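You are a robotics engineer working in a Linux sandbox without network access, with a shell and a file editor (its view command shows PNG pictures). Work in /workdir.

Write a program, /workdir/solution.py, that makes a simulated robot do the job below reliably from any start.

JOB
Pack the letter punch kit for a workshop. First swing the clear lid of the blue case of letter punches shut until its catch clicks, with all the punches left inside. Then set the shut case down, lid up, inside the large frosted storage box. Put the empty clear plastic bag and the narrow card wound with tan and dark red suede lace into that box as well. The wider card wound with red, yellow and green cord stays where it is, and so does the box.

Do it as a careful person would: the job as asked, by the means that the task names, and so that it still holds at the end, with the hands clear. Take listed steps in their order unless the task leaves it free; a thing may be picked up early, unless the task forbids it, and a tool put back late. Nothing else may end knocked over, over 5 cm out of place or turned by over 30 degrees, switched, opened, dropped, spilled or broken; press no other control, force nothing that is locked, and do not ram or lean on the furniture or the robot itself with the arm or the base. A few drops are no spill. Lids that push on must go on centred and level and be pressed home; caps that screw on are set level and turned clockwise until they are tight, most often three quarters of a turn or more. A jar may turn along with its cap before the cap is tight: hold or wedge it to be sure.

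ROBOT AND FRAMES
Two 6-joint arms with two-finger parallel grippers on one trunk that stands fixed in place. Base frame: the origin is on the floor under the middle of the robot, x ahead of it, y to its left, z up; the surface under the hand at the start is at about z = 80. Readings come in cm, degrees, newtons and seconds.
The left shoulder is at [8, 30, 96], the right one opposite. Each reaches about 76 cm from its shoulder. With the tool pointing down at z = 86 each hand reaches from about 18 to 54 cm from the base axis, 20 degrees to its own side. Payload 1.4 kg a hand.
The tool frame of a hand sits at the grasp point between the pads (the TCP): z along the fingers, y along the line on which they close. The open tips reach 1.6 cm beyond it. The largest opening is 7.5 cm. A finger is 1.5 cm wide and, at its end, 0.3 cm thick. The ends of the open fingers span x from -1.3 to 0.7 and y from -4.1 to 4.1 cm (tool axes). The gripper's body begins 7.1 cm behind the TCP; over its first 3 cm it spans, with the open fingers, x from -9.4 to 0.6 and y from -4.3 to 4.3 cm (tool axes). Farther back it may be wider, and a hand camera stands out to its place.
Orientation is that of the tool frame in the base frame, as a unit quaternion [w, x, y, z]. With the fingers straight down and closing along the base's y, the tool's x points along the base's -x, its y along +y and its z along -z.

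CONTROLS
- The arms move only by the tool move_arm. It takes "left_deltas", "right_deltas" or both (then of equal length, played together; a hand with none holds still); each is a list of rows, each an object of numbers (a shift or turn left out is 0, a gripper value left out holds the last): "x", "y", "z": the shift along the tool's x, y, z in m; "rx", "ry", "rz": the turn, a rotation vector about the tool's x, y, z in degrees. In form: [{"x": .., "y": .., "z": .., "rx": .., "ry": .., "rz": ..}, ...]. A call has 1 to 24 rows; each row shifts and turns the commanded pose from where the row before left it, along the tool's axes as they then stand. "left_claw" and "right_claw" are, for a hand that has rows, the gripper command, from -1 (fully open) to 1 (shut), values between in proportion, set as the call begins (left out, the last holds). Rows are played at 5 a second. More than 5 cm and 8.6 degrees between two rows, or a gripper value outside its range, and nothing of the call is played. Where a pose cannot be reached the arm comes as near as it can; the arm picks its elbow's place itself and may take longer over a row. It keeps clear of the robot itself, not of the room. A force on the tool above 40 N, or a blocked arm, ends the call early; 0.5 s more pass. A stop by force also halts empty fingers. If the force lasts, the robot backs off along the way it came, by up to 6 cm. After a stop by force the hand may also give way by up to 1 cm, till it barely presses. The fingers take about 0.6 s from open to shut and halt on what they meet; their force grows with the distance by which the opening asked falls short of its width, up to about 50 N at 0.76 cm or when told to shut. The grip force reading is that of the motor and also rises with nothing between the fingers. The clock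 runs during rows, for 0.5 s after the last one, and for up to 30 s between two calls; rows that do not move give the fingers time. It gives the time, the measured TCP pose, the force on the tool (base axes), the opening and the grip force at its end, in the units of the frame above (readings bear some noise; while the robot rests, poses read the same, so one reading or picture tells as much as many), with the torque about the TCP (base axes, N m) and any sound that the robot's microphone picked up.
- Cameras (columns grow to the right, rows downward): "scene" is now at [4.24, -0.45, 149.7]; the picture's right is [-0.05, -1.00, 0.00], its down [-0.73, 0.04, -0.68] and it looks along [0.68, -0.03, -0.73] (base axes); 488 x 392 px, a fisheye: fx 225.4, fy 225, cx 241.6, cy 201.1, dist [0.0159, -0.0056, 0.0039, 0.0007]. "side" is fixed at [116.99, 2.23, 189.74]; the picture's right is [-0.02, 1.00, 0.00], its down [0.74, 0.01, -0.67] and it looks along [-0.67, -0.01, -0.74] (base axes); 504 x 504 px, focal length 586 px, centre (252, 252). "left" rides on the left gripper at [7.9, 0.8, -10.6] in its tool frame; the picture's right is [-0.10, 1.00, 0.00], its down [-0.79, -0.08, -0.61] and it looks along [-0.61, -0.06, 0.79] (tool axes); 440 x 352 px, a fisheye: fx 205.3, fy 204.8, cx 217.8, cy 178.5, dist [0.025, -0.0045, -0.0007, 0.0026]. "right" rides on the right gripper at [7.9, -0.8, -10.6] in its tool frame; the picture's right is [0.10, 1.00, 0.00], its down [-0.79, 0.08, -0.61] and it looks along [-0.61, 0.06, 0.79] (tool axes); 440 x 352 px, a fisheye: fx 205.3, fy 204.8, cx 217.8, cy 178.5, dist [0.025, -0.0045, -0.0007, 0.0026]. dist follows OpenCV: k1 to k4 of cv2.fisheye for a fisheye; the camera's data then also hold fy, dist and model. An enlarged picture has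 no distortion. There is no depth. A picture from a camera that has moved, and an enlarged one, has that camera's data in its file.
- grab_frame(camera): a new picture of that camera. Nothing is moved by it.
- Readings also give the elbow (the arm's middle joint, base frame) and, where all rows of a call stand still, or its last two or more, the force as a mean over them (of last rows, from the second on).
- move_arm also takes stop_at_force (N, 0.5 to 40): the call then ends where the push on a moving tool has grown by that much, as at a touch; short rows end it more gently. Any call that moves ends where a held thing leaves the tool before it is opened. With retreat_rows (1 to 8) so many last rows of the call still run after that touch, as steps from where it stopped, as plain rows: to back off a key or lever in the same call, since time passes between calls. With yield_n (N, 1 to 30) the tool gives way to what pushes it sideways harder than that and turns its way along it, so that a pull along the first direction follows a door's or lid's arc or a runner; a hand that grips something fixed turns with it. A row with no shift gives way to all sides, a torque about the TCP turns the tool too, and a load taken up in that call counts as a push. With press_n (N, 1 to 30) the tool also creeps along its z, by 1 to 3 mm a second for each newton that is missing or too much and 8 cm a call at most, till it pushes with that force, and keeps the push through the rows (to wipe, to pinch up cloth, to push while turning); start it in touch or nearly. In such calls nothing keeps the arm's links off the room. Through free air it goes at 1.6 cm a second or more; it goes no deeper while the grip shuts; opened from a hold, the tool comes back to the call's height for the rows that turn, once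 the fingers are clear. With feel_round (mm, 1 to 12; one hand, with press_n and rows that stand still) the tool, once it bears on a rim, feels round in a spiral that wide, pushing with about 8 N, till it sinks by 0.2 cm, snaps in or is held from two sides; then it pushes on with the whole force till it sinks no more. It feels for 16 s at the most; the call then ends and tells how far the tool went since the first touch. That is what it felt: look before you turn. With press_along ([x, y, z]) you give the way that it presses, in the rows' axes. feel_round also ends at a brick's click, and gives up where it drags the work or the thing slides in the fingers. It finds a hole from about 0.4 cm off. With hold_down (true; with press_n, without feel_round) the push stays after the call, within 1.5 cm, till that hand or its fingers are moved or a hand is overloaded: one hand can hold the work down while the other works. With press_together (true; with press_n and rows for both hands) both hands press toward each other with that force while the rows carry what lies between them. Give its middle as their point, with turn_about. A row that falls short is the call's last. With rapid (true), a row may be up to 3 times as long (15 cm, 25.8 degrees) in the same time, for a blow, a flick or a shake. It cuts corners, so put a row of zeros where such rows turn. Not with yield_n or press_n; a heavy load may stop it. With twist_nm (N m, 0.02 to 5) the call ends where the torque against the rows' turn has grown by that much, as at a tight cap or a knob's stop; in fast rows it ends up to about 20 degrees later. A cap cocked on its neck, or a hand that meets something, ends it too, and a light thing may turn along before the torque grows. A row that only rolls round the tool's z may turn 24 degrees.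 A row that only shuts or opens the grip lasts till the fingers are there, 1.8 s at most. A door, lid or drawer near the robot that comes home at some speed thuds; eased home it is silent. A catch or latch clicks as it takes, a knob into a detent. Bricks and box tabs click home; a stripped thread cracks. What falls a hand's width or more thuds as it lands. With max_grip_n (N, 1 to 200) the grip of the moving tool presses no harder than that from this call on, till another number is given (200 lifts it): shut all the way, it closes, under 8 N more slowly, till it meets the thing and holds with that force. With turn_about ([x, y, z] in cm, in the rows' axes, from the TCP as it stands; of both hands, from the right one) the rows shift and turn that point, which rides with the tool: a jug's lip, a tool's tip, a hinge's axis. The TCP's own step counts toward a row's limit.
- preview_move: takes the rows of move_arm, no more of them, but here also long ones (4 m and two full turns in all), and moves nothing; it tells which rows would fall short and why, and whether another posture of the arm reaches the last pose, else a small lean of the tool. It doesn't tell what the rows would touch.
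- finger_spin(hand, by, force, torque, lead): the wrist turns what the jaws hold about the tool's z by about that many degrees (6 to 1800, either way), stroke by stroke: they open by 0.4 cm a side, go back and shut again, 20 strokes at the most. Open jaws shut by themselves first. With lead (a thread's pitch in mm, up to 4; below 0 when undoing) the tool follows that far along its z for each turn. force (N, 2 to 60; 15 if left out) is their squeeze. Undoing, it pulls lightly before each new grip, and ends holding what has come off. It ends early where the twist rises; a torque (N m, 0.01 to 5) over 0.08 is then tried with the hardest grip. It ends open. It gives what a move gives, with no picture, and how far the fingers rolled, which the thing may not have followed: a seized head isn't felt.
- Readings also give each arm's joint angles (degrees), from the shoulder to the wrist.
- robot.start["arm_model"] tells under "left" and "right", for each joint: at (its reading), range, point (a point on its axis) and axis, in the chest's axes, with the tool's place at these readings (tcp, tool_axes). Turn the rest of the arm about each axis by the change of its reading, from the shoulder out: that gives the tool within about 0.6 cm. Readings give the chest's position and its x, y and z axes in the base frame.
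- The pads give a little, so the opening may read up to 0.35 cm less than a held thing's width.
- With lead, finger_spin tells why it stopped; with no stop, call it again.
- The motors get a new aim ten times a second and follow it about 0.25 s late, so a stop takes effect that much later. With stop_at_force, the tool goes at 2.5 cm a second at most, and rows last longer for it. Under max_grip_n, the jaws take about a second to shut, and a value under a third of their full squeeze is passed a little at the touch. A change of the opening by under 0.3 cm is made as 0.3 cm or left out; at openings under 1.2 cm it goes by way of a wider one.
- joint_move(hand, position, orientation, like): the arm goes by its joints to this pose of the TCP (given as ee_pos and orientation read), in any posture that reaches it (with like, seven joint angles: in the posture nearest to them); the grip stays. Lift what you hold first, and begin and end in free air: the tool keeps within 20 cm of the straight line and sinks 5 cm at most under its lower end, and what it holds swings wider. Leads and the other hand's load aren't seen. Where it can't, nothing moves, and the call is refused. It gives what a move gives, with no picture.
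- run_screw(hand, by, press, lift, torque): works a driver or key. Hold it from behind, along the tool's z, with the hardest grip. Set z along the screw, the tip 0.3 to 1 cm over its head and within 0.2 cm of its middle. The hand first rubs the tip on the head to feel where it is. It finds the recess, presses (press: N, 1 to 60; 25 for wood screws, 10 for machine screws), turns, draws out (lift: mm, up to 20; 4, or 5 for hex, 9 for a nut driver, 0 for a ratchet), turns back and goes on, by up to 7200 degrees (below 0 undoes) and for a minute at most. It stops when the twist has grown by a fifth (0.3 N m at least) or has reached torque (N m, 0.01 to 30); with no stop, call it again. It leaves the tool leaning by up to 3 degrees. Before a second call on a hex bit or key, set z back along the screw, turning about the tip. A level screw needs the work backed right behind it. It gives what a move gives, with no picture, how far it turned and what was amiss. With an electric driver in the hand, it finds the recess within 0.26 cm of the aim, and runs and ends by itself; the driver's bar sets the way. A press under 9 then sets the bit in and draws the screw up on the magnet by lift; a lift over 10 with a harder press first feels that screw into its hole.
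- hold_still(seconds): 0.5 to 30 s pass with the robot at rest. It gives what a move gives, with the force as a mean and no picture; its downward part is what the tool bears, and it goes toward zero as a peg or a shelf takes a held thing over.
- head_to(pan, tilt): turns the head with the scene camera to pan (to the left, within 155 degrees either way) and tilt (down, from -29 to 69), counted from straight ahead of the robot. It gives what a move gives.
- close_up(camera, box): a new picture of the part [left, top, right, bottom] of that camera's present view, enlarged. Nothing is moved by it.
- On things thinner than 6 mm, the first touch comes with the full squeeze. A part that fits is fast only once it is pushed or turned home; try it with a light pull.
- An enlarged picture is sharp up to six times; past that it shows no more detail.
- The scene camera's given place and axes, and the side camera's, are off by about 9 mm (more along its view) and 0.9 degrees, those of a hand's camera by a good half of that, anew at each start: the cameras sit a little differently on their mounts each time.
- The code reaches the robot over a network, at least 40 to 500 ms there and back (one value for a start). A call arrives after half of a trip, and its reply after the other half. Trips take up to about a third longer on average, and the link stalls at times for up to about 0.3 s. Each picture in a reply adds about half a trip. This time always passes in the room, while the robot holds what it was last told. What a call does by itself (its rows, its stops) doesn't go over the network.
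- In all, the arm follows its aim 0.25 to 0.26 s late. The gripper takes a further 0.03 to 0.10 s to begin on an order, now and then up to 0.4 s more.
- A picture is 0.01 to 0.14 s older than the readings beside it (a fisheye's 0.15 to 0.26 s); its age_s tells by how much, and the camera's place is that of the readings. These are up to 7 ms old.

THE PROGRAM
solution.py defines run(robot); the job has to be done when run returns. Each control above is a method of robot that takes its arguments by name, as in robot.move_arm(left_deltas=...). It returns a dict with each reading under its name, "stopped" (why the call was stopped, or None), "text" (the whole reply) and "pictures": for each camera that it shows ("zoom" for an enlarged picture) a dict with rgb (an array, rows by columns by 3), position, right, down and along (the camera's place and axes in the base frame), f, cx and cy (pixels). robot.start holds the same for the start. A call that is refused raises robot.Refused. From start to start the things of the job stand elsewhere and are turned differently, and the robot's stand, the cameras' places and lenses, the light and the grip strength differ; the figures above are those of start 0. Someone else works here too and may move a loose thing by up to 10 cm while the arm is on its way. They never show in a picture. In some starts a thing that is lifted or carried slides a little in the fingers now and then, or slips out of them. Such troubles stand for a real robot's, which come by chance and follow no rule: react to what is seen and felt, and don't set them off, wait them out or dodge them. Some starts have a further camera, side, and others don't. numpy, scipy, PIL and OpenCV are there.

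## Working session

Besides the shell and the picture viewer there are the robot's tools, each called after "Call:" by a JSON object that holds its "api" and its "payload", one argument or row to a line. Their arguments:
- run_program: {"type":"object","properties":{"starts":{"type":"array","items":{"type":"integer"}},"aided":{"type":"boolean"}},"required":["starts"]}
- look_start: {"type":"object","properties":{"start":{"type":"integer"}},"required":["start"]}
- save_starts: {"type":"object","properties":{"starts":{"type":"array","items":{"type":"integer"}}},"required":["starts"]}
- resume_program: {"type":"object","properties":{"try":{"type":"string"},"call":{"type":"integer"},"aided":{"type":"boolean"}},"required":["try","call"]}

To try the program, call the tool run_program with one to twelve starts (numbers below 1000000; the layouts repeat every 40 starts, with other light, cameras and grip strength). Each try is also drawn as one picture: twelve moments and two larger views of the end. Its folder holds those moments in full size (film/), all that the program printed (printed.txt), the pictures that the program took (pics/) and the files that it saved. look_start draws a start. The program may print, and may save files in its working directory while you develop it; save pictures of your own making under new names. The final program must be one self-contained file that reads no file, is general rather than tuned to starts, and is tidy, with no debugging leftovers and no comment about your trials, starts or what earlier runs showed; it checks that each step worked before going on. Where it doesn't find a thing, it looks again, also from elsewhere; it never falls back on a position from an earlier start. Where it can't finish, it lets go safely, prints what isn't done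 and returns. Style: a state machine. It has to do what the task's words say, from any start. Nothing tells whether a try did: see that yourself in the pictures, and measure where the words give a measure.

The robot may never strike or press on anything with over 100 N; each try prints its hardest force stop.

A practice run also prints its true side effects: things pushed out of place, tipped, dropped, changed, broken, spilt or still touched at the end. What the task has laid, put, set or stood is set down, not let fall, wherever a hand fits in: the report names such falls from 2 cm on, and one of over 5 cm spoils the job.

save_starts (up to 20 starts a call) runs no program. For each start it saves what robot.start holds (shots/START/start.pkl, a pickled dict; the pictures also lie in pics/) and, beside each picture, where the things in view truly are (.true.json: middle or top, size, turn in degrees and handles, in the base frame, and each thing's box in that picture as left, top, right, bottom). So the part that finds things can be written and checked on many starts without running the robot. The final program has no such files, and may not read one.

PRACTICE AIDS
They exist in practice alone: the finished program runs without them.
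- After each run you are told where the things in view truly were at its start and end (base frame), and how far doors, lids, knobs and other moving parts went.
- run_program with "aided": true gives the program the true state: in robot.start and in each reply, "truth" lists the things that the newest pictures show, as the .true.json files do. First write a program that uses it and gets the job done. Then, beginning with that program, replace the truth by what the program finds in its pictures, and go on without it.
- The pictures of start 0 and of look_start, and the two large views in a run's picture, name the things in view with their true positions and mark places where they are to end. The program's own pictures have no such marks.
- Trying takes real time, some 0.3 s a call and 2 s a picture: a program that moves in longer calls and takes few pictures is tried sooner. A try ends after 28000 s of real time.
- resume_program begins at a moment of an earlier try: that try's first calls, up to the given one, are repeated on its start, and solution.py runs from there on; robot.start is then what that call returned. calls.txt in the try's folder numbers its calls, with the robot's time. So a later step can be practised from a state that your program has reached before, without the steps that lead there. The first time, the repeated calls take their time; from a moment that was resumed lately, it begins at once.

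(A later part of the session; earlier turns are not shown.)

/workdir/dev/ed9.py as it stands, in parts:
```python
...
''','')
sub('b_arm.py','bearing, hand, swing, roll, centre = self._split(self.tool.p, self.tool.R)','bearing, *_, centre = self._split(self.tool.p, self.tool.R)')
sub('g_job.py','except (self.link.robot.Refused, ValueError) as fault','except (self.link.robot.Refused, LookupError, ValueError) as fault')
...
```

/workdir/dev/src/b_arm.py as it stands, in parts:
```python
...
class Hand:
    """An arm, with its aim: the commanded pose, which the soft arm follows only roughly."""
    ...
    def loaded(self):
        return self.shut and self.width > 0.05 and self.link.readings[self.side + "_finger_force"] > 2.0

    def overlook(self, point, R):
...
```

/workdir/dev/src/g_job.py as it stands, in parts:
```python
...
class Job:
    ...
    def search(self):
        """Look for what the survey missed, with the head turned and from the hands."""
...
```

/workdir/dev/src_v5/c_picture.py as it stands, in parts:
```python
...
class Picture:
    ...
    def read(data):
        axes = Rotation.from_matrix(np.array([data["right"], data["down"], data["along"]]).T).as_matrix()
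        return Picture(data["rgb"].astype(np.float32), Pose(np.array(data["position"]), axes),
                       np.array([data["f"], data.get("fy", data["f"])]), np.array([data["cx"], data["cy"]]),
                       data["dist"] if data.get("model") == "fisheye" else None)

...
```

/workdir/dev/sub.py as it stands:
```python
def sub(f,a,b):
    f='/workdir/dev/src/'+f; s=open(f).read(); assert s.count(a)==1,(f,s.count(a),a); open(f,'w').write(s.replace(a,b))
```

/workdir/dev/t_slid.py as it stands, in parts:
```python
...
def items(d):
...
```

```bash
cd /workdir; cat dev/src/g_job.py
```

```text
# ---------------------------------------------------------------- the job

class State(Enum):
    PREPARE = auto()
    SURVEY = auto()
    SEARCH = auto()
    DECIDE = auto()
    SHUT_LID = auto()
    PLAN = auto()
    SIGHT_BOX = auto()
    APPROACH = auto()
    ALIGN = auto()
    GRASP = auto()
    LIFT = auto()
    CARRY = auto()
    SET_DOWN = auto()
    RELEASE = auto()
    RECOVER = auto()
    GIVE_UP = auto()
    DONE = auto()


SURVEY_HEAD = dict(pan=0, tilt=60)
OTHER_HEADS = (dict(pan=30, tilt=55), dict(pan=-30, tilt=55), dict(pan=0, tilt=48))
MOST_TRIES = 12
MOST_REGRASPS = 3
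MOST_FAULTS = 5

# Sideways offsets for the attempts to get the open fingers down on both sides of a thing.
ENTRY_OFFSETS = (0.0, -0.12, 0.12, -0.24, 0.24, 0.0)
ENTRY_TOLERANCE = 0.1


class Job:
    """A state machine: each state is a method that does one step, checks it and names the next state."""

    def __init__(self, robot):
        self.link = Link(robot)
        self.hands = [Hand(self.link, "left"), Hand(self.link, "right")]
        self.eyes = Eyes(self.link, self.hands)
        self.planner = Planner(self.hands)
        self.bench = Bench()
        self.last_box = None
        self.latched = False
        self.released = {}  # where each thing was set down, in the box's frame
        self.packed = {}    # where each thing was then seen, in the box's frame
        self.given_up = set()
        self.tries = Counter()
        self.transfer = None

    def run(self):
        state = State.PREPARE
        while state is not State.DONE:
            try:
                state = self.step(state)
            except (self.link.robot.Refused, LookupError, ValueError) as fault:
                print(f"The step {state.name} broke off: {fault}")
                if state is State.GIVE_UP:
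                    break
                state = State.GIVE_UP if self.out_of_tries("fault", MOST_FAULTS) else State.RECOVER
        self.report()

    def step(self, state):
        return getattr(self, state.name.lower())()

    def report(self):
        missing = ["the lid is not latched"] * (not self.latched)
        missing += [f"the {kind.name} was not seen in the box" for kind in KINDS if kind not in self.packed]
        print("Not done: " + "; ".join(missing) if missing else "The kit is packed.")

    def out_of_tries(self, step, most=MOST_TRIES):
        self.tries[step] += 1
        return self.tries[step] > most

    def grasp_failed(self):
        self.planner.failed.append(self.transfer)
        return State.RECOVER

    def unseen(self):
        return [kind for kind in KINDS if kind not in self.bench.things and kind not in self.packed]

    def prepare(self):
        for hand in self.hands:
            hand.grip(7.5)
            hand.park()
            self.eyes.on[hand].calibrate()
        self.link.call("head_to", **SURVEY_HEAD)
        return State.SURVEY

    def survey(self):
        for hand in self.hands:
            hand.park()
        self.last_box, self.bench = self.bench.box or self.last_box, Bench()
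        self.eyes.survey(self.eyes.scene, self.bench, self.last_box, self.released)
        return State.SEARCH if self.bench.box is None or self.unseen() else State.DECIDE

    def other_views(self):
        for head in (*OTHER_HEADS, SURVEY_HEAD):
            self.link.call("head_to", **head)
            yield self.eyes.scene
        for hand in self.hands if self.bench.box is not None else ():
            hand.grip(7.5)
            for bearing in (-35 * hand.sign, 20 * hand.sign):
                hand.travel(Pose(hand.tucked(bearing).p + 8 * UP, tool_axes(bearing, 15)))
                yield self.eyes.on[hand]
            hand.park()

    def search(self):
        """Look for what the survey missed, with the head turned and from the hands."""
        for camera in self.other_views():
            self.eyes.survey(camera, self.bench, self.last_box, self.released)
            if self.bench.box is not None and not self.unseen():
                break
        self.link.call("head_to", **SURVEY_HEAD)
        for hand in self.hands:
            hand.park()
        _, faint_bag = self.bench.faint_bag
        if faint_bag is not None and BAG in self.unseen():
            self.bench.things[BAG] = faint_bag
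        return State.GIVE_UP if self.bench.box is None else State.DECIDE

    def decide(self):
        """Note what has been seen in the box, and choose the next step of the job."""
        bench = self.bench
        if CASE in bench.things and CASE not in self.packed and not bench.lid_down:
            self.latched = False
        if BAG in bench.things and not bench.in_box(bench.things[BAG]):
            self.eyes.bag_was_near.append(bench.things[BAG].p)
        for kind in set(self.unseen()) & set(self.released):
            print(f"The {kind.name} was set down in the box and shows nowhere else, but cannot be made out there.")
            self.packed[kind] = self.released[kind]
        for kind in KINDS:
            hidden = kind not in bench.things or (kind is CASE and not bench.in_box(bench.things[kind]))
            if hidden and kind in self.packed:
                bench.things[kind] = bench.box @ self.packed[kind]
            elif kind in bench.things and kind in self.released and bench.in_box(bench.things[kind]):
                self.packed[kind] = bench.box.inverse() @ bench.things[kind]
            else:
                self.packed.pop(kind, None)
        if set(self.packed) == {CASE} and abs(self.packed[CASE].p[1]) < 4.6 and not self.out_of_tries("room", 2):
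            del self.packed[CASE]  # it leaves too little room beside it
        if self.latched and len(self.packed) == len(KINDS):
            return State.DONE
        if not self.latched:
            on_table = CASE in bench.things and not bench.in_box(bench.things[CASE])
            return State.SHUT_LID if on_table else State.GIVE_UP
        return State.PLAN

    def shut_lid(self):
        """Draw the lid forward with the shut fingertips and press its front down till the catch clicks."""
        if self.out_of_tries("lid"):
            return State.GIVE_UP
        case, lid_down = self.bench.things[CASE], self.bench.lid_down
        hand, way = self.planner.lid_sweep(case, lid_down)
        hand.grip(7.5)
        hand.travel(hand.overlook(case([1.0, 0.0, 3.0]) + self.eyes.sidestep(case), way[0].R))
        seen = self.eyes.first_look(hand, SHUT_CASE if lid_down else OPEN_CASE, case, case)
        if seen is None:
            return State.SURVEY
        way = [Pose((levelled(seen, hand.pose.p) @ case.inverse())(pose.p), pose.R) for pose in way]
        hand.grip(0.0)
        clicks = self.link.clicks
        if hand.come_down(way[0].moved(6 * UP), 2.5) and hand.lower(way[0].p) < 3.0 and hand.follow(way, speed=1.2):
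            for depth in (2.4, 1.0, 1.0, 1.0):
                if not hand.follow([hand.aim.moved(-depth * UP)], speed=0.5, still=1) or self.link.clicks > clicks:
                    break
        self.latched = self.link.clicks > clicks
        return State.SURVEY

    def plan(self):
        """Plan for the next thing. One that has dropped into the box is taken up again and set down properly."""
        bench = self.bench
        kind = next((kind for kind in KINDS if kind not in self.packed and kind not in self.given_up), None)
        if kind is None or CASE in self.given_up:
            return State.GIVE_UP
        self.released.pop(kind, None)
        seen = kind in bench.things
        dropped_in = seen and bench.in_box(bench.things[kind])
        self.transfer = self.planner.plan(bench, kind) if seen and not self.out_of_tries(kind) else None
        if self.transfer is None and dropped_in:
            print(f"The {kind.name} seems to lie in the box, but could not be set down anew.")
            self.released[kind] = bench.box.inverse() @ bench.things[kind]
            return State.DECIDE
        if self.transfer is None:
            print(f"The {kind.name} could not be {'moved' if seen else 'found'}.")
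            self.given_up.add(kind)
            return State.PLAN
        if kind is BAG and not dropped_in:
            self.eyes.without_bag = self.eyes.scene.whole()
            if not self.transfer.into_box:
                self.eyes.bag_was_near.append(self.transfer.target.p)
        self.transfer.hand.grip(7.5)
        return State.SIGHT_BOX if self.transfer.into_box else State.APPROACH

    def sight_box(self):
        """Look at the box with the hand that will go into it, to have the target in that arm's own terms."""
        transfer, hand = self.transfer, self.transfer.hand
        hand.travel(self.planner.box_view(hand, self.bench.box, transfer.release_pose()))
        box = self.eyes.box_from_hand(hand, self.bench.box)
        if box is not None:
            transfer.shift = box @ self.bench.box.inverse()
        return State.APPROACH

    def entry_pose(self, clearance):
        """The tool's pose with the fingertips so far above the place where they are to pass the thing's top."""
        transfer = self.transfer
        tips = np.r_[transfer.grasp(FINGERTIP)[:2], transfer.kind.height] + ENTRY_OFFSETS[transfer.attempts] * X
        R = transfer.seen.R @ transfer.grasp.R
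        return Pose(transfer.seen(tips) + clearance * UP - R @ FINGERTIP, R)

    def approach(self):
        """Find the thing from well above it. In the box the clear bag does not show, so there the survey has to do."""
        transfer, kind, hand = self.transfer, self.transfer.kind, self.transfer.hand
        offsets, in_box = self.eyes.offsets, self.bench.in_box(transfer.source)
        guess = transfer.shift @ transfer.source if in_box and transfer.shift else offsets.expected(transfer.source)
        top = guess(kind.height * UP) + self.eyes.sidestep(transfer.source)
        hand.travel(hand.overlook(top, guess.R @ transfer.grasp.R))
        hidden = in_box and kind is BAG
        transfer.seen = guess if hidden else self.eyes.first_look(hand, kind.look, transfer.source, guess)
        if transfer.seen is None:
            return self.grasp_failed()
        transfer.shift = transfer.shift or Pose(offsets.at(transfer.target))
        return State.ALIGN if hand.come_down(self.entry_pose(kind.clearances[0]), 2.5) else self.grasp_failed()

    def align(self):
        """Come down step by step, steering the fingertips by a look at each step."""
        transfer, kind, hand = self.transfer, self.transfer.kind, self.transfer.hand
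        last = len(kind.clearances) - 1
        for step, clearance in enumerate(kind.clearances):
            if kind.look is not None:
                _, transfer.seen = self.eyes.closer_look(hand, kind.look, transfer.seen, True)
            if transfer.seen is None:
                return self.grasp_failed()
            goal = self.entry_pose(kind.clearances[min(step + 1, last)])
            miss = goal(FINGERTIP) - hand.pose(FINGERTIP)
            note("align", clearance, miss @ goal.R[:, 1], miss, rotvec(goal.R @ hand.pose.R.T))
            if step == last or (clearance < 1.0 and abs(miss @ goal.R[:, 1]) < ENTRY_TOLERANCE):
                break
            if not (hand.nudge(goal) if step == 0 else hand.creep(miss)):
                return self.grasp_failed()
        return State.GRASP

    def grasp(self):
        """Sink the open fingers beside the thing and shut them; if they land on it instead, aim anew."""
        transfer, kind, hand = self.transfer, self.transfer.kind, self.transfer.hand
        depth = kind.height - transfer.grasp(FINGERTIP)[2]
        goal = self.entry_pose(-depth)(FINGERTIP) - hand.pose.R @ FINGERTIP
        short_by_sight = hand.lower(goal)
        short_by_survey = hand.pose(FINGERTIP)[2] - transfer.source(transfer.grasp(FINGERTIP))[2]
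        if min(short_by_sight, short_by_survey + 0.7) > (1.0 if kind is CARD else 1.6):
            transfer.attempts += 1
            if transfer.attempts == len(ENTRY_OFFSETS):
                return self.grasp_failed()
            hand.creep((self.entry_pose(kind.clearances[0]).p[2] - hand.aim.p[2] + 0.5) * UP)
            return State.ALIGN
        hand.grip(0.0, kind.force)
        if not kind.widths[0] < hand.width < kind.widths[1]:
            hand.grip(7.5)
            return self.grasp_failed()
        grasp = transfer.seen.inverse() @ hand.pose
        transfer.grasp = Pose(np.r_[0.0, grasp.p[1:]], transfer.grasp.R)
        note("grasped", grasp.p)
        return State.LIFT

    def check_grasp(self):
        """Allow for the case having slid or turned in the fingers."""
        transfer = self.transfer
        if transfer.kind is CASE:
            seen = self.eyes.case_in_hand(transfer.hand, transfer.grasp)
            transfer.grasp = self.planner.regripped(self.bench, transfer, seen)

    def lift(self):
        """Lift the thing straight up. A case that has slid toward the fingertips is put back and gripped anew."""
        transfer, kind, hand = self.transfer, self.transfer.kind, self.transfer.hand
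        width, depth = hand.width, transfer.grasp.p[2]
        if not (hand.rise(kind.carry_z + kind.sag, speed=2.0) and hand.rise(kind.carry_z - hand.lag) and hand.loaded):
            return State.RECOVER
        self.check_grasp()
        slid = kind is CASE and (hand.width < width - 0.15 or transfer.grasp.p[2] > depth + 1.2)
        if slid and not self.out_of_tries("regrasp", MOST_REGRASPS):
            transfer.turn_back()
        return State.CARRY

    def carry(self):
        transfer, kind, hand = self.transfer, self.transfer.kind, self.transfer.hand
        above = hand.column(transfer.release_pose().moved((3.0 + kind.sag) * UP), hand.aim.p[2])[-1]
        if not (hand.follow(hand.swing(hand.aim, above), speed=3.0, still=1) and hand.loaded):
            return State.RECOVER
        if transfer.into_box and self.eyes.box_moved(self.bench.box):
            return State.RECOVER
        self.check_grasp()
        return State.SET_DOWN

    def set_down(self):
        """Go down clear of the box's end wall, close up to it, and sink till the thing stands."""
        transfer, kind, hand = self.transfer, self.transfer.kind, self.transfer.hand
        goal = transfer.release_pose()
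        inward = np.zeros(3)
        if kind is CASE and transfer.into_box:
            inward = (self.bench.box.p - transfer.target.p) * [1, 1, 0]
            inward *= 2.0 / np.linalg.norm(inward)
        start = goal.moved(inward + (3.5 + max(kind.sag, -hand.lag)) * UP)
        going = hand.come_down(start, 1.5) and hand.nudge(goal.moved(inward + 2.5 * UP)) and hand.loaded
        if going:
            self.check_grasp()
            goal = transfer.release_pose()
            going = all(hand.nudge(goal.moved(height * UP), 0.6) for height in (1.6, 1.2)) and hand.loaded
        if not going:
            nearly_there = hand.pose.p[2] < goal.p[2] + 4.0
            return State.RELEASE if nearly_there and not self.holding() else State.RECOVER
        if kind is BAG:
            hand.lower(goal.p)
        else:
            hand.touch_down(goal.p[2] - 2.0)
        note("set down", hand.pose.p - goal.p)
        return State.RELEASE if hand.pose.p[2] < goal.p[2] + 2.2 else self.grasp_failed()

    def release(self):
        transfer, kind, hand = self.transfer, self.transfer.kind, self.transfer.hand
        if hand.lag > 0.5:
            hand.creep((hand.lag - 0.3) * UP)
        hand.grip(kind.release)
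        if self.bench.in_box(transfer.target):
            self.released[kind] = self.bench.box.inverse() @ transfer.target
        elif not transfer.putting_back:
            self.planner.relayed.add(kind)
        hand.follow([hand.aim.moved((kind.height - kind.grip_z + FINGERTIP[2] + 1.8) * UP)], speed=1.0)
        return State.SURVEY

    def holding(self):
        self.link.call("hold_still", seconds=1.0)
        return self.transfer is not None and self.transfer.hand.loaded

    def recover(self):
        """Put a held thing back where it came from, or failing that straight down; then start afresh."""
        transfer = self.transfer
        if not self.holding():
            for hand in self.hands:
                if hand.shut:
                    hand.grip(4.0)
            return State.SURVEY
        if not transfer.putting_back:
            transfer.turn_back()
            return State.LIFT
        transfer.hand.touch_down(TABLE_Z + transfer.kind.grip_z)
        return State.RELEASE

    def give_up(self):
        if self.holding():
            self.transfer.hand.touch_down(TABLE_Z + self.transfer.kind.grip_z)
            self.release()
        for hand in self.hands:
            hand.park()
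        return State.DONE


def run(robot):
    Job(robot).run()
```

```bash
cd /workdir; cat dev/dbg.py; cat dev/build.sh; cat dev/src/d_things.py | head -150; ls runs | tail -30
```

```text
import pickle as _pk, os as _os
_LOG=[]
def log(*a):
    with open('log.txt','a') as f: print(*a,file=f)
_call=Link.call
def _logged(self,control,**kw):
    r=_call(self,control,**kw)
    self.n=getattr(self,'n',0)+1
    if r.get('truth'): self.truth=r['truth']
    if r.get('pictures'):
        tag=getattr(self,'tag','')
        _pk.dump({'pic':list(r['pictures'].values())[0],'cam':kw['camera'],'read':{k:v for k,v in self.readings.items() if k not in('pictures','text','truth','arm_model')},'truth':r.get('truth')},open(f'p{self.n:03d}_{kw["camera"]}{tag}.pkl','wb'))
    if control=='move_arm': self.last=(kw,r)
    return r
Link.call=_logged
_hinit=Hand.__init__
def _hi(self,link,side):
    _hinit(self,link,side); link.hands={**getattr(link,'hands',{}),side:self}
Hand.__init__=_hi
def truth(link,name):
    for t in getattr(link,'truth',link.robot.start.get('truth')):
        if t['name']==name and 'centre' in t: return t
_step=Job.step
def _ls(self,state):
    t=self.transfer
    log('==',state.name,*((t.kind.name,t.hand.side,'src',t.source.p.round(1),round(t.source.yaw),'tgt',t.target.p.round(1),round(t.target.yaw),'box' if t.into_box else 'table','tilt',round(np.degrees(np.arcsin(-t.grasp.R[2,0])))) if state is State.APPROACH else ()))
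    return _step(self,state)
Job.step=_ls

def _fmt(v):
    if isinstance(v,Pose): return f"<{v.p[0]:.2f} {v.p[1]:.2f} {v.p[2]:.2f} y{v.yaw:.1f}"+(f" t{rotvec(rot(-v.yaw*UP)@v.R)[:2].round(1)}>" if v.slope>0.01 else ">")
    if isinstance(v,np.ndarray): return str(v.round(2))
    if isinstance(v,float): return f"{v:.2f}"
    return str(v)
def note(*a): log('   >',*map(_fmt,a))
_seen={}
_SHORT={'punch case lid':'LID','letter punch case':'CASE','clear cord bag':'BAG','frosted storage box':'BOX','suede lace card':'CARD'}
_logged0=Link.call
def _logged2(self,control,**kw):
    r=_logged0(self,control,**kw)
    if r.get('pictures'):
        ch=[]
        for t in r.get('truth') or []:
            if t['name'] in _SHORT and 'top' not in t and 'centre' in t:
                v=(t['centre'],t.get('yaw'),t.get('tilt'),t.get('now'),t.get('top_z'))
                if _seen.get(t['name'])!=v: _seen[t['name']]=v;ch.append(f"{_SHORT[t['name']]} {[x for x in v if x is not None]}")
        log(f"[{self.n}] pic {kw['camera']} {kw.get('box','')}",*(['TRUTH']+ch if ch else []))
    return r
Link.call=_logged2

_play0=Hand._play
def _play1(self,poses,still,**o):
    ok=_play0(self,poses,still,**o)
    kw,r=self.link.last;h=self.side
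    ex=[l for l in r['text'].split('\n') if not l.startswith(('left_','right_','chest','head','clock','left joints','right joints','truth'))]
    log(f"[{self.link.n}] t={r['clock']} {h} rows={len(kw[h+'_deltas'])} p={r[h+'_ee_pos']} lag={(self.pose.p-self.aim.p).round(2)} {rotvec(self.pose.R@self.aim.R.T).round(1)} F={r[h+'_ft_force']} w={r[h+'_width']} g={r[h+'_finger_force']}",r['stopped'] or '',ex or '')
    return ok
Hand._play=_play1
#!/bin/bash
# no arguments: the final program (note() lines stripped); with dbg.py etc.: a logged practice build
if [ $# -eq 0 ]; then
  cat /workdir/dev/src/*.py | grep -vE '^\s*note\(' > /workdir/solution.py
else
  cat /workdir/dev/src/*.py "$@" > /workdir/solution.py
fi
python3 -m py_compile /workdir/solution.py


# ---------------------------------------------------------------- what the things look like

WOOD = (200, 160, 105)
PALENESS = np.float32([0.2, 1.0, 0.0])  # the mix of tones in which the wood's grain cancels
X, Y = np.eye(3)[:2]

# The case: x points to its hinge, and the label on its shut lid has a white part and a dark band.
LID_TOP = 5.65
LABEL_X, LABEL_Y = (-3.26, 1.19, 3.13), (-4.45, 7.37)
LABEL_MIDDLE = np.array([0.0, np.mean(LABEL_Y), LID_TOP])
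SHUT_CASE = Look((-3.0, 3.0, -7.6, 0.0, 4.6, (65, 65, 62)), (3.0, 4.4, -4.0, 7.0, LID_TOP, WOOD),
                 (*LABEL_X[:2], *LABEL_Y, LID_TOP, (240, 230, 200)), (*LABEL_X[1:], *LABEL_Y, LID_TOP, (55, 53, 48)))
OPEN_CASE = Look((-6.0, 5.0, -10.0, 10.0, 1.8, WOOD), (-4.0, 3.6, -8.4, 8.4, 1.8, (55, 58, 60)),
                 (6.7, 8.2, -4.4, 7.3, 9.0, (240, 230, 200)))
LABEL_EDGES = np.vstack(
    [edge((x, LABEL_Y[0] + 0.4, LID_TOP), (x, LABEL_Y[1] - 0.4, LID_TOP), bright)
     for x, bright in zip(LABEL_X, (X, -X, X))]
    + [edge((LABEL_X[0] + 0.3, y, LID_TOP), (LABEL_X[1] - 0.3, y, LID_TOP), bright, 0.2)
       for y, bright in zip(LABEL_Y, (Y, -Y))])

# The narrow card: dark red, tan and black lace, then a grey tab with a pale label toward its y.
LACE_CARD = Look((-4.2, 4.2, -6.6, 6.4, 1.4, WOOD), (-2.9, 2.9, -5.3, -1.0, 1.7, (70, 66, 52)),
                 (-2.8, 2.8, -1.0, 5.0, 1.0, (80, 76, 60)), (-1.4, 1.5, 1.1, 3.5, 1.0, (170, 160, 130)),
                 (-2.9, 2.9, -4.4, -2.7, 2.1, (85, 45, 35)), (-3.0, 3.0, -2.7, -0.6, 2.1, (165, 120, 75)),
                 (-3.0, 3.0, -0.6, 0.7, 1.8, (65, 55, 42)))

# The outline of the open fingers as a hand camera sees them, in the tool frame.
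FINGER_EDGES = np.vstack([part for side in (1, -1) for part in (
    edge((0.6, side * 4.13, 1.2), (0.6, side * 4.54, -1.0), side * Y, 0.2),
    edge((0.6, side * 4.54, -1.0), (0.6, side * 5.38, -3.0), side * Y, 0.2),
    edge((-1.16, side * 3.75, 0.8), (-3.07, side * 3.75, -2.0), -side * Y, 0.2),
    edge((0.6, side * 3.8, 1.65), (0.6, side * 3.98, 1.65), UP, 0.03))])


def warmth(rgb):
    return np.log(np.maximum(2 * rgb[..., 0] - rgb[..., 2], 1) + 8)


def whiteness(rgb):
    return np.sqrt(rgb @ np.float32([0.2, 0.2, 0.6]))


def label_pose(picture, case):
    """The pose of the shut case in all six freedoms, and the share of the label's edges that is seen."""
    edges = LABEL_EDGES - [LABEL_MIDDLE, np.zeros(3), np.zeros(3)]
    pose, agreement = fit_edges(picture, case @ Pose(LABEL_MIDDLE), edges, whiteness,
                                (1.0, 0.7, 0.4, 0.2, 0.15), (1, 1, 1, 4, 4, 4))
    return agreement, pose @ Pose(-LABEL_MIDDLE)


class BoxOutline:
    """The frosted box in a picture: its rim and its bottom edge are faint pale lines with a small step across."""

    RIM = np.array([8.78, 16.5, 10.35])
    BOTTOM = np.array([8.1, 15.7, 0.15])

    def __init__(self, picture, near, width):
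        self.width = width
        self.stretch = min(int(np.ceil(5 / width ** 2)), 20)
        blur = 0.25 * width * picture.focal[0] / np.linalg.norm(near - picture.camera.p)
        self.picture = replace(picture, rgb=tones(picture.rgb)).blurred(max(blur, 0.6))
        rows = []
        for loop in (self.BOTTOM, self.RIM):
            for across, along, stretches in ((0, 1, 3), (1, 0, 2)):
                for side in (1, -1):
                    for share in np.linspace(-1, 1, stretches * self.stretch):
                        place = np.ones(3)
                        place[across], place[along] = side, share * (1 - 2 / self.BOTTOM[along])
                        rows.append((loop * place, side * np.eye(3)[across]))
        self.lines = np.array(rows).transpose(1, 0, 2)

    def scores(self, places, R):
        offsets, outward = self.lines @ R.T
        points = places[:, None] + offsets
        inner, middle, outer = (self.picture.sample(points + k * self.width * outward) for k in (-1, 0, 1))
        step, ridge = inner - outer, (inner + outer) / 2 - middle
        faint = np.exp(-(step[..., 0] / 0.4) ** 2 - (step[..., 1] / 0.25) ** 2)

        def by_stretch(evidence):
            return np.nan_to_num(np.tanh(evidence) * faint).reshape(len(places), -1, self.stretch).mean(-1)

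        return (by_stretch(ridge @ PALENESS / 0.03) + 0.5 * np.abs(by_stretch(step @ PALENESS / 0.06))
                + 0.25 * np.abs(by_stretch(step[..., 0] / 0.1))).mean(-1)

    def search(self, low, high, floor, turns, spacing, count):
        points = grid(low, high, self.width, floor)
        scores = [self.scores(points.reshape(-1, 3), R).reshape(points.shape[:2]) for R in turns]
        return [Pose(points[cell], turns[turn]) for cell, turn in peaks(scores, spacing, count)]

    def refine(self, pose, tilts):
        """The score and the pose that fits best; the distance, and the slope if tilts, are left free."""
        ray = pose.p + 3 * UP - self.picture.camera.p

        def moved(change):
            turn = np.r_[change[4:] if tilts else (0, 0), change[3]]
            return pose.moved(np.r_[change[:2], 0] + 1.5 * change[2] * ray / ray[2], 4 * turn)

        def misfit(change):
            return 0.005 * (change[2:] ** 2).sum() - self.scores(moved(change).p[None], moved(change).R)[0]

        fit = climb(misfit, 6 if tilts else 4, 0.6)
        return -float(fit.fun), moved(fit.x)


def find_bag(picture, low, high, floor, allowed=None):
    """The score and place of the patch that is paler, but not much brighter or darker, than all around it."""
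    cell, reach = 0.5, 20
    points = grid(np.subtract(low[:2], reach * cell), np.add(high[:2], reach * cell), cell, floor + 1.5)
    image = top_view(picture, points)
    core = ndimage.median_filter(np.nan_to_num(image, nan=9.0), (9, 9, 1))
    ring = [np.round(18.5 * heading(yaw)[:2]).astype(int) for yaw in range(0, 360, 15)]
    around = np.array([np.roll(image, -offset, (0, 1)) for offset in ring])
    darker, paler, _ = np.moveaxis(around - core, -1, 0)
    votes = np.nan_to_num(np.tanh(paler / 0.08) * np.exp(-(darker / 0.25) ** 2 - (paler / 0.5) ** 4))
    scores = ndimage.gaussian_filter(votes.mean(0), 1.5)
    if allowed is not None:
        scores *= allowed(points)
    (cell, _), = peaks([scores[reach:-reach, reach:-reach]], 5, 1)
    cell = tuple(np.add(cell, reach))
    contrast = np.nan_to_num(np.nanmedian(paler[(..., *cell)]))
    alike = (np.abs(image - core[cell])[..., :2] < (0.25, max(0.5 * contrast, 0.02))).all(-1)
    place = points[cell]
    for _ in range(4):
        patch = alike & (np.linalg.norm(points - place, axis=-1) < 7.5)
        place = points[patch].mean(0) if patch.any() else place
    return float(scores[cell]), Pose.flat(*place[:2], floor, 0.0)


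def find_new_film(before, after, box):
    """How much paler a patch of the box's floor has become between two pictures, and its place."""
    points = box(grid(-BOX_INNER_FLOOR, BOX_INNER_FLOOR, 0.5, 2.0))
    paler = (top_view(before, points) - top_view(after, points))[..., 1]
    scores = ndimage.median_filter(np.nan_to_num(paler - np.median(np.nan_to_num(paler))), 9)[4:-4, 4:-4]
    place = points[4:-4, 4:-4][scores >= scores.max() - 0.5 * abs(scores.max())].mean(0)
    return float(scores.max()), Pose.flat(*place[:2], TABLE_Z + BOX_FLOOR_Z, 0.0)


def bare_top(picture, things):
    """A function that tells how far points lie inside the wood of the table, bare but for the given things."""
    cell = 0.5
    points = grid(BENCH_LOW, BENCH_HIGH, cell, TABLE_Z)
    image = top_view(picture, points)
    wood = np.nanmedian(image[(np.abs(points[..., :2] - (42, 10)) < (9, 30)).all(-1)], axis=0)
    bare = (np.abs(image - wood) < (0.25, 0.11, 0.12)).all(-1)
    rays = picture.camera.p - points
    for kind, pose in things.items():
        for height in (0.0, kind.height):
            bare |= outside(pose.inverse()(points + height * rays / rays[..., 2:]), kind.half) < 1.5
026_start169
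026_start170
026_start171
026_start172
026_start173
026_start174
027_start124
027_start174
027_start175
027_start176
027_start177
027_start178
027_start179
027_start180
027_start181
027_start182
027_start183
027_start184
028_start187
028_start188
028_start189
028_start190
028_start191
028_start192
028_start193
028_start194
028_start195
028_start196
028_start197
028_start198
```

```bash
cd /workdir; cat dev/lg.sh; cat dev/anom.py; cat dev/t_rec.py; cat dev/seq.py
```

```text
#!/bin/bash
# short log view: lg.sh RUNDIR FROM TO  (call numbers);  with 4th arg: notes only
sed -E 's/ dq=\[[^]]*\]//; s/ rows=[0-9]+//; s/  +/ /g; s/t=[0-9.]+ //; s/ g=[0-9.]+//; s/\[ /[/g; s/ \]/]/g' "$1/log.txt" | awk -v a=${2:-0} -v b=${3:-9999} '{ if (match($0,/^\[[0-9]+\]/)) n=substr($0,2,RLENGTH-2)+0; if (n>=a && n<=b) print }' | if [ -n "$4" ]; then grep -vE '^\[[0-9]+\] (left|right) .*w=[0-9.]+ *$' | grep -vE '^\[[0-9]+\] pic [a-z]+ (\[[0-9, ]+\])? *$' | sed -E 's/pic [a-z]+ (\[[0-9, ]+\])? ?//' | grep -vE '^== (DECIDE|PLAN)'; else sed -E 's/ F=\[[^]]*\]//' | grep -vE '^\[[0-9]+\] pic [a-z]+ (\[[0-9, ]+\])? *$'; fi | cut -c1-${W:-170}
import re,sys
from collections import Counter
for d in sys.argv[1:]:
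    prev=None;ev=[];mins={};kind='';last=''
    def lo(k,v): mins[k]=min(mins.get(k,9),v)
    blk=[]
    for l in open(d+'/log.txt'):
        if l.startswith('=='):
            w=l.split();s=w[1]
            if s=='APPROACH': kind=w[2]
            if s=='RECOVER': ev.append(f'R:{kind}@{prev}')
            if s=='SEARCH': ev.append('SEARCH')
            if s=='ALIGN' and prev=='GRASP': ev.append('re:'+kind)
            if s=='SHUT_LID': ev.append('lid')
            if s=='RELEASE' and prev!='SET_DOWN': ev.append('rel@'+prev)
            prev=s
        m=re.match(r'\s+> (calibrated|hand box|hand label|hand card|hand case|hand bag|held) (\S+)',l)
        if m: lo(m[1].replace('hand ','h'),float(m[2]))
        m=re.match(r'\s+> plan \w+ \S+ (\S+)',l)
        if m: lo('plan',float(m[1]))
        if 'out of reach' in l: ev.append('reach')
    lim=dict(calibrated=.68,hbox=.62,hlabel=.62,hcard=.55,hcase=.6,hbag=.55,held=.45,plan=.3)
    c=Counter(ev); c['lid']-=1
    print(d.split('/')[-1],{k:v for k,v in c.items() if v},{k:v for k,v in mins.items() if v<lim[k]})
import re,glob,sys
for d in sorted(glob.glob(sys.argv[1] if len(sys.argv)>1 else 'runs/02[3-7]_*')):
    try: L=open(d+'/log.txt').read().split('\n')
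    except: continue
    kind=st=last=None
    for i,l in enumerate(L):
        if l.startswith('=='):
            w=l.split();prev=st;st=w[1]
            if st=='APPROACH': kind=w[2]
            if st=='RECOVER' and prev in('LIFT','CARRY','SET_DOWN','GRASP'):
                z=re.search(r'p=\[\S+ \S+ (\S+)\]',last)[1];m=re.search(r' w=(\S+) g=(\S+) ?(.*)',last)
                print(d[5:],kind,prev,'z',z,'w',m[1],'g',m[2],'LEFT' if 'left the tool' in last else m[3][:50],'thud' if 'thud' in last else '')
        if re.search(r' w=(\S+) g=',l): last=l
import sys,glob,json,os,re,numpy as np
# one letter per call; a recovery shows as a hold_still that is followed by a move and not by a picture
for d in sys.argv[1:]:
    C=[l.split() for l in open(d+'/calls.txt') if l[0].isdigit()]
    t=np.array([0]+[float(c[1]) for c in C]);dt=np.diff(t);n=[c[3] for c in C]
    rec=[(i+1,round(t[i+1])) for i in range(len(n)-1) if n[i]=='hold_still' and n[i+1]=='move_arm']
    print(d.split('_')[-1],'recover at',rec,'head turns',n.count('head_to')-1)
```

```bash
cd /workdir; python3 dev/t_rec.py 'runs/02[3-7]_*' | grep -i bag; for r in 026_start173 027_start183; do echo == $r; awk '/== APPROACH bag/{f=1} f' runs/$r/log.txt | awk '/== GRASP/{g=1} g' | head -24 | sed -E 's/ lag=\[[^]]*\] \[[^]]*\]//; s/ F=\[[^]]*\]//' | cut -c1-170; done; sed -n 1,80p dev/src/a_geometry.py; grep -n "BAG = " -B22 -A8 dev/src/*.py | cut -c1-150
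```

```text
023_start137 bag LIFT z 99.92 w 0.17 g 1.1   
024_start153 bag CARRY z 100.18 w 0.2 g 0.5   
026_start173 bag LIFT z 99.81 w 0.18 g 1.7   
027_start183 bag LIFT z 100.03 w 0.18 g 1.5   
== 026_start173
== GRASP
[162] t=327.0 left rows=4 p=[37.16, 28.75, 89.93] w=7.51 g=0.0  
[163] t=328.6 left rows=4 p=[37.08, 28.72, 88.88] w=7.51 g=0.0  
[164] t=330.4 left rows=4 p=[37.01, 28.72, 87.75] w=7.51 g=0.1  
[165] t=332.0 left rows=4 p=[37.09, 28.68, 86.73] w=7.51 g=0.0  
[166] t=333.8 left rows=4 p=[37.02, 28.63, 85.56] w=7.51 g=0.0  
[167] t=335.4 left rows=4 p=[37.08, 28.62, 84.42] w=7.51 g=0.0  
[168] t=337.0 left rows=4 p=[37.16, 28.62, 83.3] w=7.51 g=0.1  
[169] t=338.7 left rows=4 p=[37.07, 28.61, 82.13] w=7.51 g=0.1  
[170] t=345.6 left rows=6 p=[37.0, 28.41, 81.96] w=0.18 g=1.8  
   > grasped [-0.06 -0.2   1.96]
== LIFT
[171] t=349.2 left rows=14 p=[36.62, 28.51, 99.81] w=0.18 g=1.7  
== RECOVER
[173] t=353.5 left rows=6 p=[36.63, 28.54, 99.92] w=4.0 g=0.1  
== SURVEY
[174] t=357.6 left rows=16 p=[30.09, 30.81, 99.12] w=4.0 g=0.1  
[175] t=361.8 left rows=16 p=[4.01, 53.82, 98.8] w=4.0 g=0.1  
[176] pic scene  TRUTH BAG [[38.2, 28.9, 81.3], 85.0]
[177] pic scene [244, 160, 370, 238]
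   > box 1.05 <38.70 -19.83 82.29 y0.5>
[178] pic scene [249, 164, 326, 236]
   > case 0.45 <38.75 -13.85 80.30 y-11.1> 0.78 <39.97 -13.90 80.30 y-179.2> 0.78
[179] pic scene [77, 199, 137, 261]
== 027_start183
== GRASP
[163] t=323.7 left rows=4 p=[41.97, 28.96, 90.01] w=7.51 g=0.1  
[164] t=325.3 left rows=4 p=[42.07, 28.94, 88.94] w=7.51 g=0.0  
[165] t=326.9 left rows=4 p=[42.06, 28.94, 87.91] w=7.51 g=0.1  
[166] t=328.5 left rows=4 p=[42.09, 28.9, 86.7] w=7.51 g=0.2  
[167] t=330.1 left rows=4 p=[42.11, 28.94, 85.65] w=7.51 g=0.0  
[168] t=331.7 left rows=4 p=[42.09, 28.94, 84.54] w=7.51 g=0.2  
[169] t=333.3 left rows=4 p=[42.2, 28.92, 83.4] w=7.51 g=0.0  
[170] t=334.9 left rows=4 p=[42.22, 28.88, 82.3] w=7.51 g=0.1  
[171] t=336.3 left rows=3 p=[42.09, 28.91, 82.0] w=7.51 g=0.1  
[172] t=343.1 left rows=6 p=[42.03, 28.85, 81.88] w=0.18 g=1.5  
   > grasped [-0.07 -0.09  1.88]
== LIFT
[173] t=346.8 left rows=14 p=[41.76, 28.84, 99.45] w=0.18 g=1.3  
[174] t=348.0 left rows=2 p=[41.67, 28.89, 100.03] w=0.18 g=1.5  
== RECOVER
[176] t=352.0 left rows=6 p=[41.69, 28.89, 100.06] w=3.98 g=0.0  
== SURVEY
[177] t=356.1 left rows=16 p=[29.78, 30.46, 99.03] w=3.98 g=0.1  
[178] t=360.2 left rows=16 p=[3.72, 53.79, 98.96] w=3.98 g=0.0  
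[179] pic scene  TRUTH BAG [[43.8, 29.0, 81.2], 84.9]
[180] pic scene [231, 166, 364, 251]
   > box 1.01 <36.28 -16.80 80.89 y4.4>
[181] pic scene [237, 171, 318, 248]
"""Packs the letter punch kit: latches the case, then puts it, the bag and the lace card into the storage box.

The scene camera surveys the bench while the arms are folded away. A planner picks the hand, the grasp and the
place for each thing, by way of a free spot on the table where one hand cannot do it at once. The hand cameras
steer the last part of each approach, and a new survey checks every step before the next one begins.
"""
from collections import Counter
from dataclasses import dataclass, field, replace
from enum import Enum, auto
from itertools import product

import cv2
import numpy as np
from scipy import ndimage, optimize
from scipy.spatial.transform import Rotation

# All lengths are in cm and all angles in degrees, in the base frame unless said otherwise.
TABLE_Z = 80.0
TRAVEL_Z = 96.0
BENCH_LOW, BENCH_HIGH = (20.0, -70.0), (66.0, 70.0)
UP = np.array([0.0, 0.0, 1.0])
FINGERS_DOWN = np.diag([-1.0, 1.0, -1.0])
FINGERTIP = np.array([0.0, 0.0, 1.6])
MOST_DROOP = 6.0
REACH = 58.0


# ---------------------------------------------------------------- geometry

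def rot(vector):
    return Rotation.from_rotvec(vector, degrees=True).as_matrix()


def rotvec(matrix):
    return Rotation.from_matrix(matrix).as_rotvec(degrees=True)


def heading(yaw):
    return np.array([np.cos(np.radians(yaw)), np.sin(np.radians(yaw)), 0.0])


def azimuth(vector):
    return float(np.degrees(np.arctan2(vector[1], vector[0])))


def outside(points, half):
    """Signed distance from a rectangle round the origin, measured along its axes."""
    return (np.abs(points[..., :2]) - half).max(-1)


def tool_axes(yaw, tilt=0.0):
    """Fingers down with the hand camera facing along yaw, then tipped forward by tilt."""
    return rot(yaw * UP) @ rot([0.0, -tilt, 0.0]) @ FINGERS_DOWN


@dataclass
class Pose:
    p: np.ndarray
    R: np.ndarray = field(default_factory=lambda: np.eye(3))

    @staticmethod
    def flat(x, y, z, yaw):
        return Pose(np.array([x, y, z], float), rot(yaw * UP))

    @property
    def yaw(self):
        return azimuth(self.R[:, 0])

    @property
    def slope(self):
        return float(np.degrees(np.arccos(np.clip(self.R[2, 2], -1, 1))))

    def __call__(self, points):
        return np.asarray(points, float) @ self.R.T + self.p

    def __matmul__(self, other):
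        return Pose(self(other.p), self.R @ other.R)

    def inverse(self):
        return Pose(-self.R.T @ self.p, self.R.T)
dev/src/e_plan.py-26-    rolls: tuple       # sideways leans that the grasp may have
dev/src/e_plan.py-27-    most_tilt: float   # forward lean beyond which the hand's camera sees it badly
dev/src/e_plan.py-28-    look: Look         # what a hand's camera seeks; the clear bag has no pattern
dev/src/e_plan.py-29-    clearances: tuple  # heights of the fingertips over its top at which the aim is corrected
dev/src/e_plan.py-30-    widths: tuple      # openings that show it to be in the fingers
dev/src/e_plan.py-31-    force: float
dev/src/e_plan.py-32-    release: float     # opening that lets it go
dev/src/e_plan.py-33-    drop_z: float      # height of the grasp point over the support when it is let go
dev/src/e_plan.py-34-    carry_z: float     # height of the grasp point in transit
dev/src/e_plan.py-35-    sag: float         # how far its weight pulls the hand down
dev/src/e_plan.py-36-
dev/src/e_plan.py-37-    def grasps(self):
dev/src/e_plan.py-38-        """Tool poses in the thing's frame, each with a cost."""
dev/src/e_plan.py-39-        return [(Pose(np.array([0.0, y, self.grip_z]), rot([0, roll, 0]) @ tool_axes(yaw, tilt)),
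dev/src/e_plan.py-40-                 0.1 * abs(y - self.grip_y[0]) + 0.006 * abs(tilt - 15) + 0.03 * max(tilt - self.most_tilt, 0)
dev/src/e_plan.py-41-                 + 0.08 * abs(roll))
dev/src/e_plan.py-42-                for y in self.grip_y for yaw in (90, -90) for tilt in range(-5, 45, 5) for roll in self.rolls]
dev/src/e_plan.py-43-
dev/src/e_plan.py-44-
dev/src/e_plan.py-45-CASE = Kind("case", half=(3.7, 8.5), height=LID_TOP, grip_z=2.6, grip_y=(0.0, -0.8, 0.8), rolls=(0,), most_tilt=25,
dev/src/e_plan.py-46-            look=SHUT_CASE, clearances=(4.2, 2.7, 1.6, 0.8, 0.65, 0.5), widths=(6.6, 7.4), force=200, release=7.5,
dev/src/e_plan.py-47-            drop_z=2.6, carry_z=98.0, sag=2.0)
dev/src/e_plan.py:48:BAG = Kind("bag", half=(6.0, 6.0), height=4.0, grip_z=2.0, grip_y=(0.0,), rolls=(0, -7, 7), most_tilt=40,
dev/src/e_plan.py-49-           look=None, clearances=(5.0,), widths=(0.05, 1.5), force=200, release=4.0,
dev/src/e_plan.py-50-           drop_z=3.6, carry_z=100.0, sag=0.0)
dev/src/e_plan.py-51-CARD = Kind("card", half=(3.2, 5.6), height=2.4, grip_z=1.9, grip_y=(-1.0, 0.0, -2.0), rolls=(0, -7, 7), most_tilt=25,
dev/src/e_plan.py-52-            look=LACE_CARD, clearances=(4.2, 1.6), widths=(5.2, 6.8), force=12, release=7.2,
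dev/src/e_plan.py-53-            drop_z=1.9, carry_z=97.5, sag=0.0)
dev/src/e_plan.py-54-KINDS = (CASE, BAG, CARD)
dev/src/e_plan.py-55-
dev/src/e_plan.py-56-
```

```bash
cd /workdir/dev; python3 - <<'E'
from sub import sub
sub('b_arm.py','''        return self.shut and self.width > 0.05 and self.link.readings[self.side + "_finger_force"] > 2.0
''','''        """Whether something is between the shut fingers. On thin film the motor may read next to no force."""
        pressing = self.link.readings[self.side + "_finger_force"] > 2.0
        return self.shut and self.width > 0.05 and (pressing or self.width < 0.6)
''')
E
cd /workdir; python3 - <<'E'
import re,glob,numpy as np
from collections import defaultdict
D=defaultdict(list)
for d in sorted(glob.glob('runs/02[0-7]_*')):
    try: L=open(d+'/log.txt').read().split('\n')
    except: continue
    kind=st=None
    for l in L:
        if l.startswith('=='):
            w=l.split();st=w[1]
            if st=='APPROACH': kind=w[2]
        m=re.search(r' w=(\S+) g=(\S+) ?(.*)',l)
        if m and st in('LIFT','CARRY','SET_DOWN') and 'left the tool' not in l:
            D[kind].append((float(m[1]),float(m[2]),d,l[:6]))
for k,v in D.items():
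    a=np.array([x[:2] for x in v]);print(k,len(a),'w',np.percentile(a[:,0],[0,1,50,99,100]),'g',np.percentile(a[:,1],[0,1,5,50,100]))
    print(sorted(v,key=lambda x:x[1])[:5]); print(sorted(v)[:5])
E
```

```text
case 1526 w [6.94 7.02 7.1  7.16 7.26] g [48.9 49.4 49.8 54.4 60.7]
[(7.06, 48.9, 'runs/024_start144', '[74] t'), (7.07, 49.1, 'runs/025_start160', '[70] t'), (7.1, 49.1, 'runs/027_start184', '[102] '), (7.12, 49.2, 'runs/020_start104', '[89] t'), (7.07, 49.2, 'runs/021_start120', '[80] t')]
[(6.94, 53.5, 'runs/023_start135', '[118] '), (6.94, 53.7, 'runs/023_start135', '[116] '), (6.94, 53.8, 'runs/023_start135', '[115] '), (6.94, 53.8, 'runs/023_start135', '[119] '), (6.94, 54.0, 'runs/023_start135', '[111] ')]
bag 1293 w [0.14 0.14 0.17 0.23 0.23] g [ 0.5  4.   9.  53.1 60.7]
[(0.2, 0.5, 'runs/024_start153', '[142] '), (0.17, 1.1, 'runs/023_start137', '[198] '), (0.18, 1.3, 'runs/027_start183', '[173] '), (0.18, 1.5, 'runs/027_start183', '[174] '), (0.18, 1.7, 'runs/026_start173', '[171] ')]
[(0.14, 49.6, 'runs/027_start181', '[122] '), (0.14, 50.0, 'runs/027_start181', '[121] '), (0.14, 50.0, 'runs/027_start181', '[123] '), (0.14, 50.0, 'runs/027_start181', '[124] '), (0.14, 50.2, 'runs/027_start181', '[119] ')]
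card 1861 w [5.76 5.88 5.94 5.98 6.03] g [ 6.8   8.26  9.8  12.7  16.7 ]
[(5.98, 6.8, 'runs/027_start181', '[241] '), (5.98, 7.1, 'runs/027_start181', '[240] '), (5.98, 7.1, 'runs/027_start181', '[245] '), (5.93, 7.2, 'runs/026_start170', '[251] '), (5.98, 7.2, 'runs/027_start181', '[244] ')]
[(5.76, 13.3, 'runs/022_start130', '[192] '), (5.76, 13.4, 'runs/022_start130', '[197] '), (5.76, 13.5, 'runs/022_start130', '[190] '), (5.76, 13.5, 'runs/022_start130', '[196] '), (5.76, 13.6, 'runs/022_start130', '[195] ')]
```

```bash
cd /workdir/dev; ./build.sh dbg.py && echo ok
```

```text
ok
```

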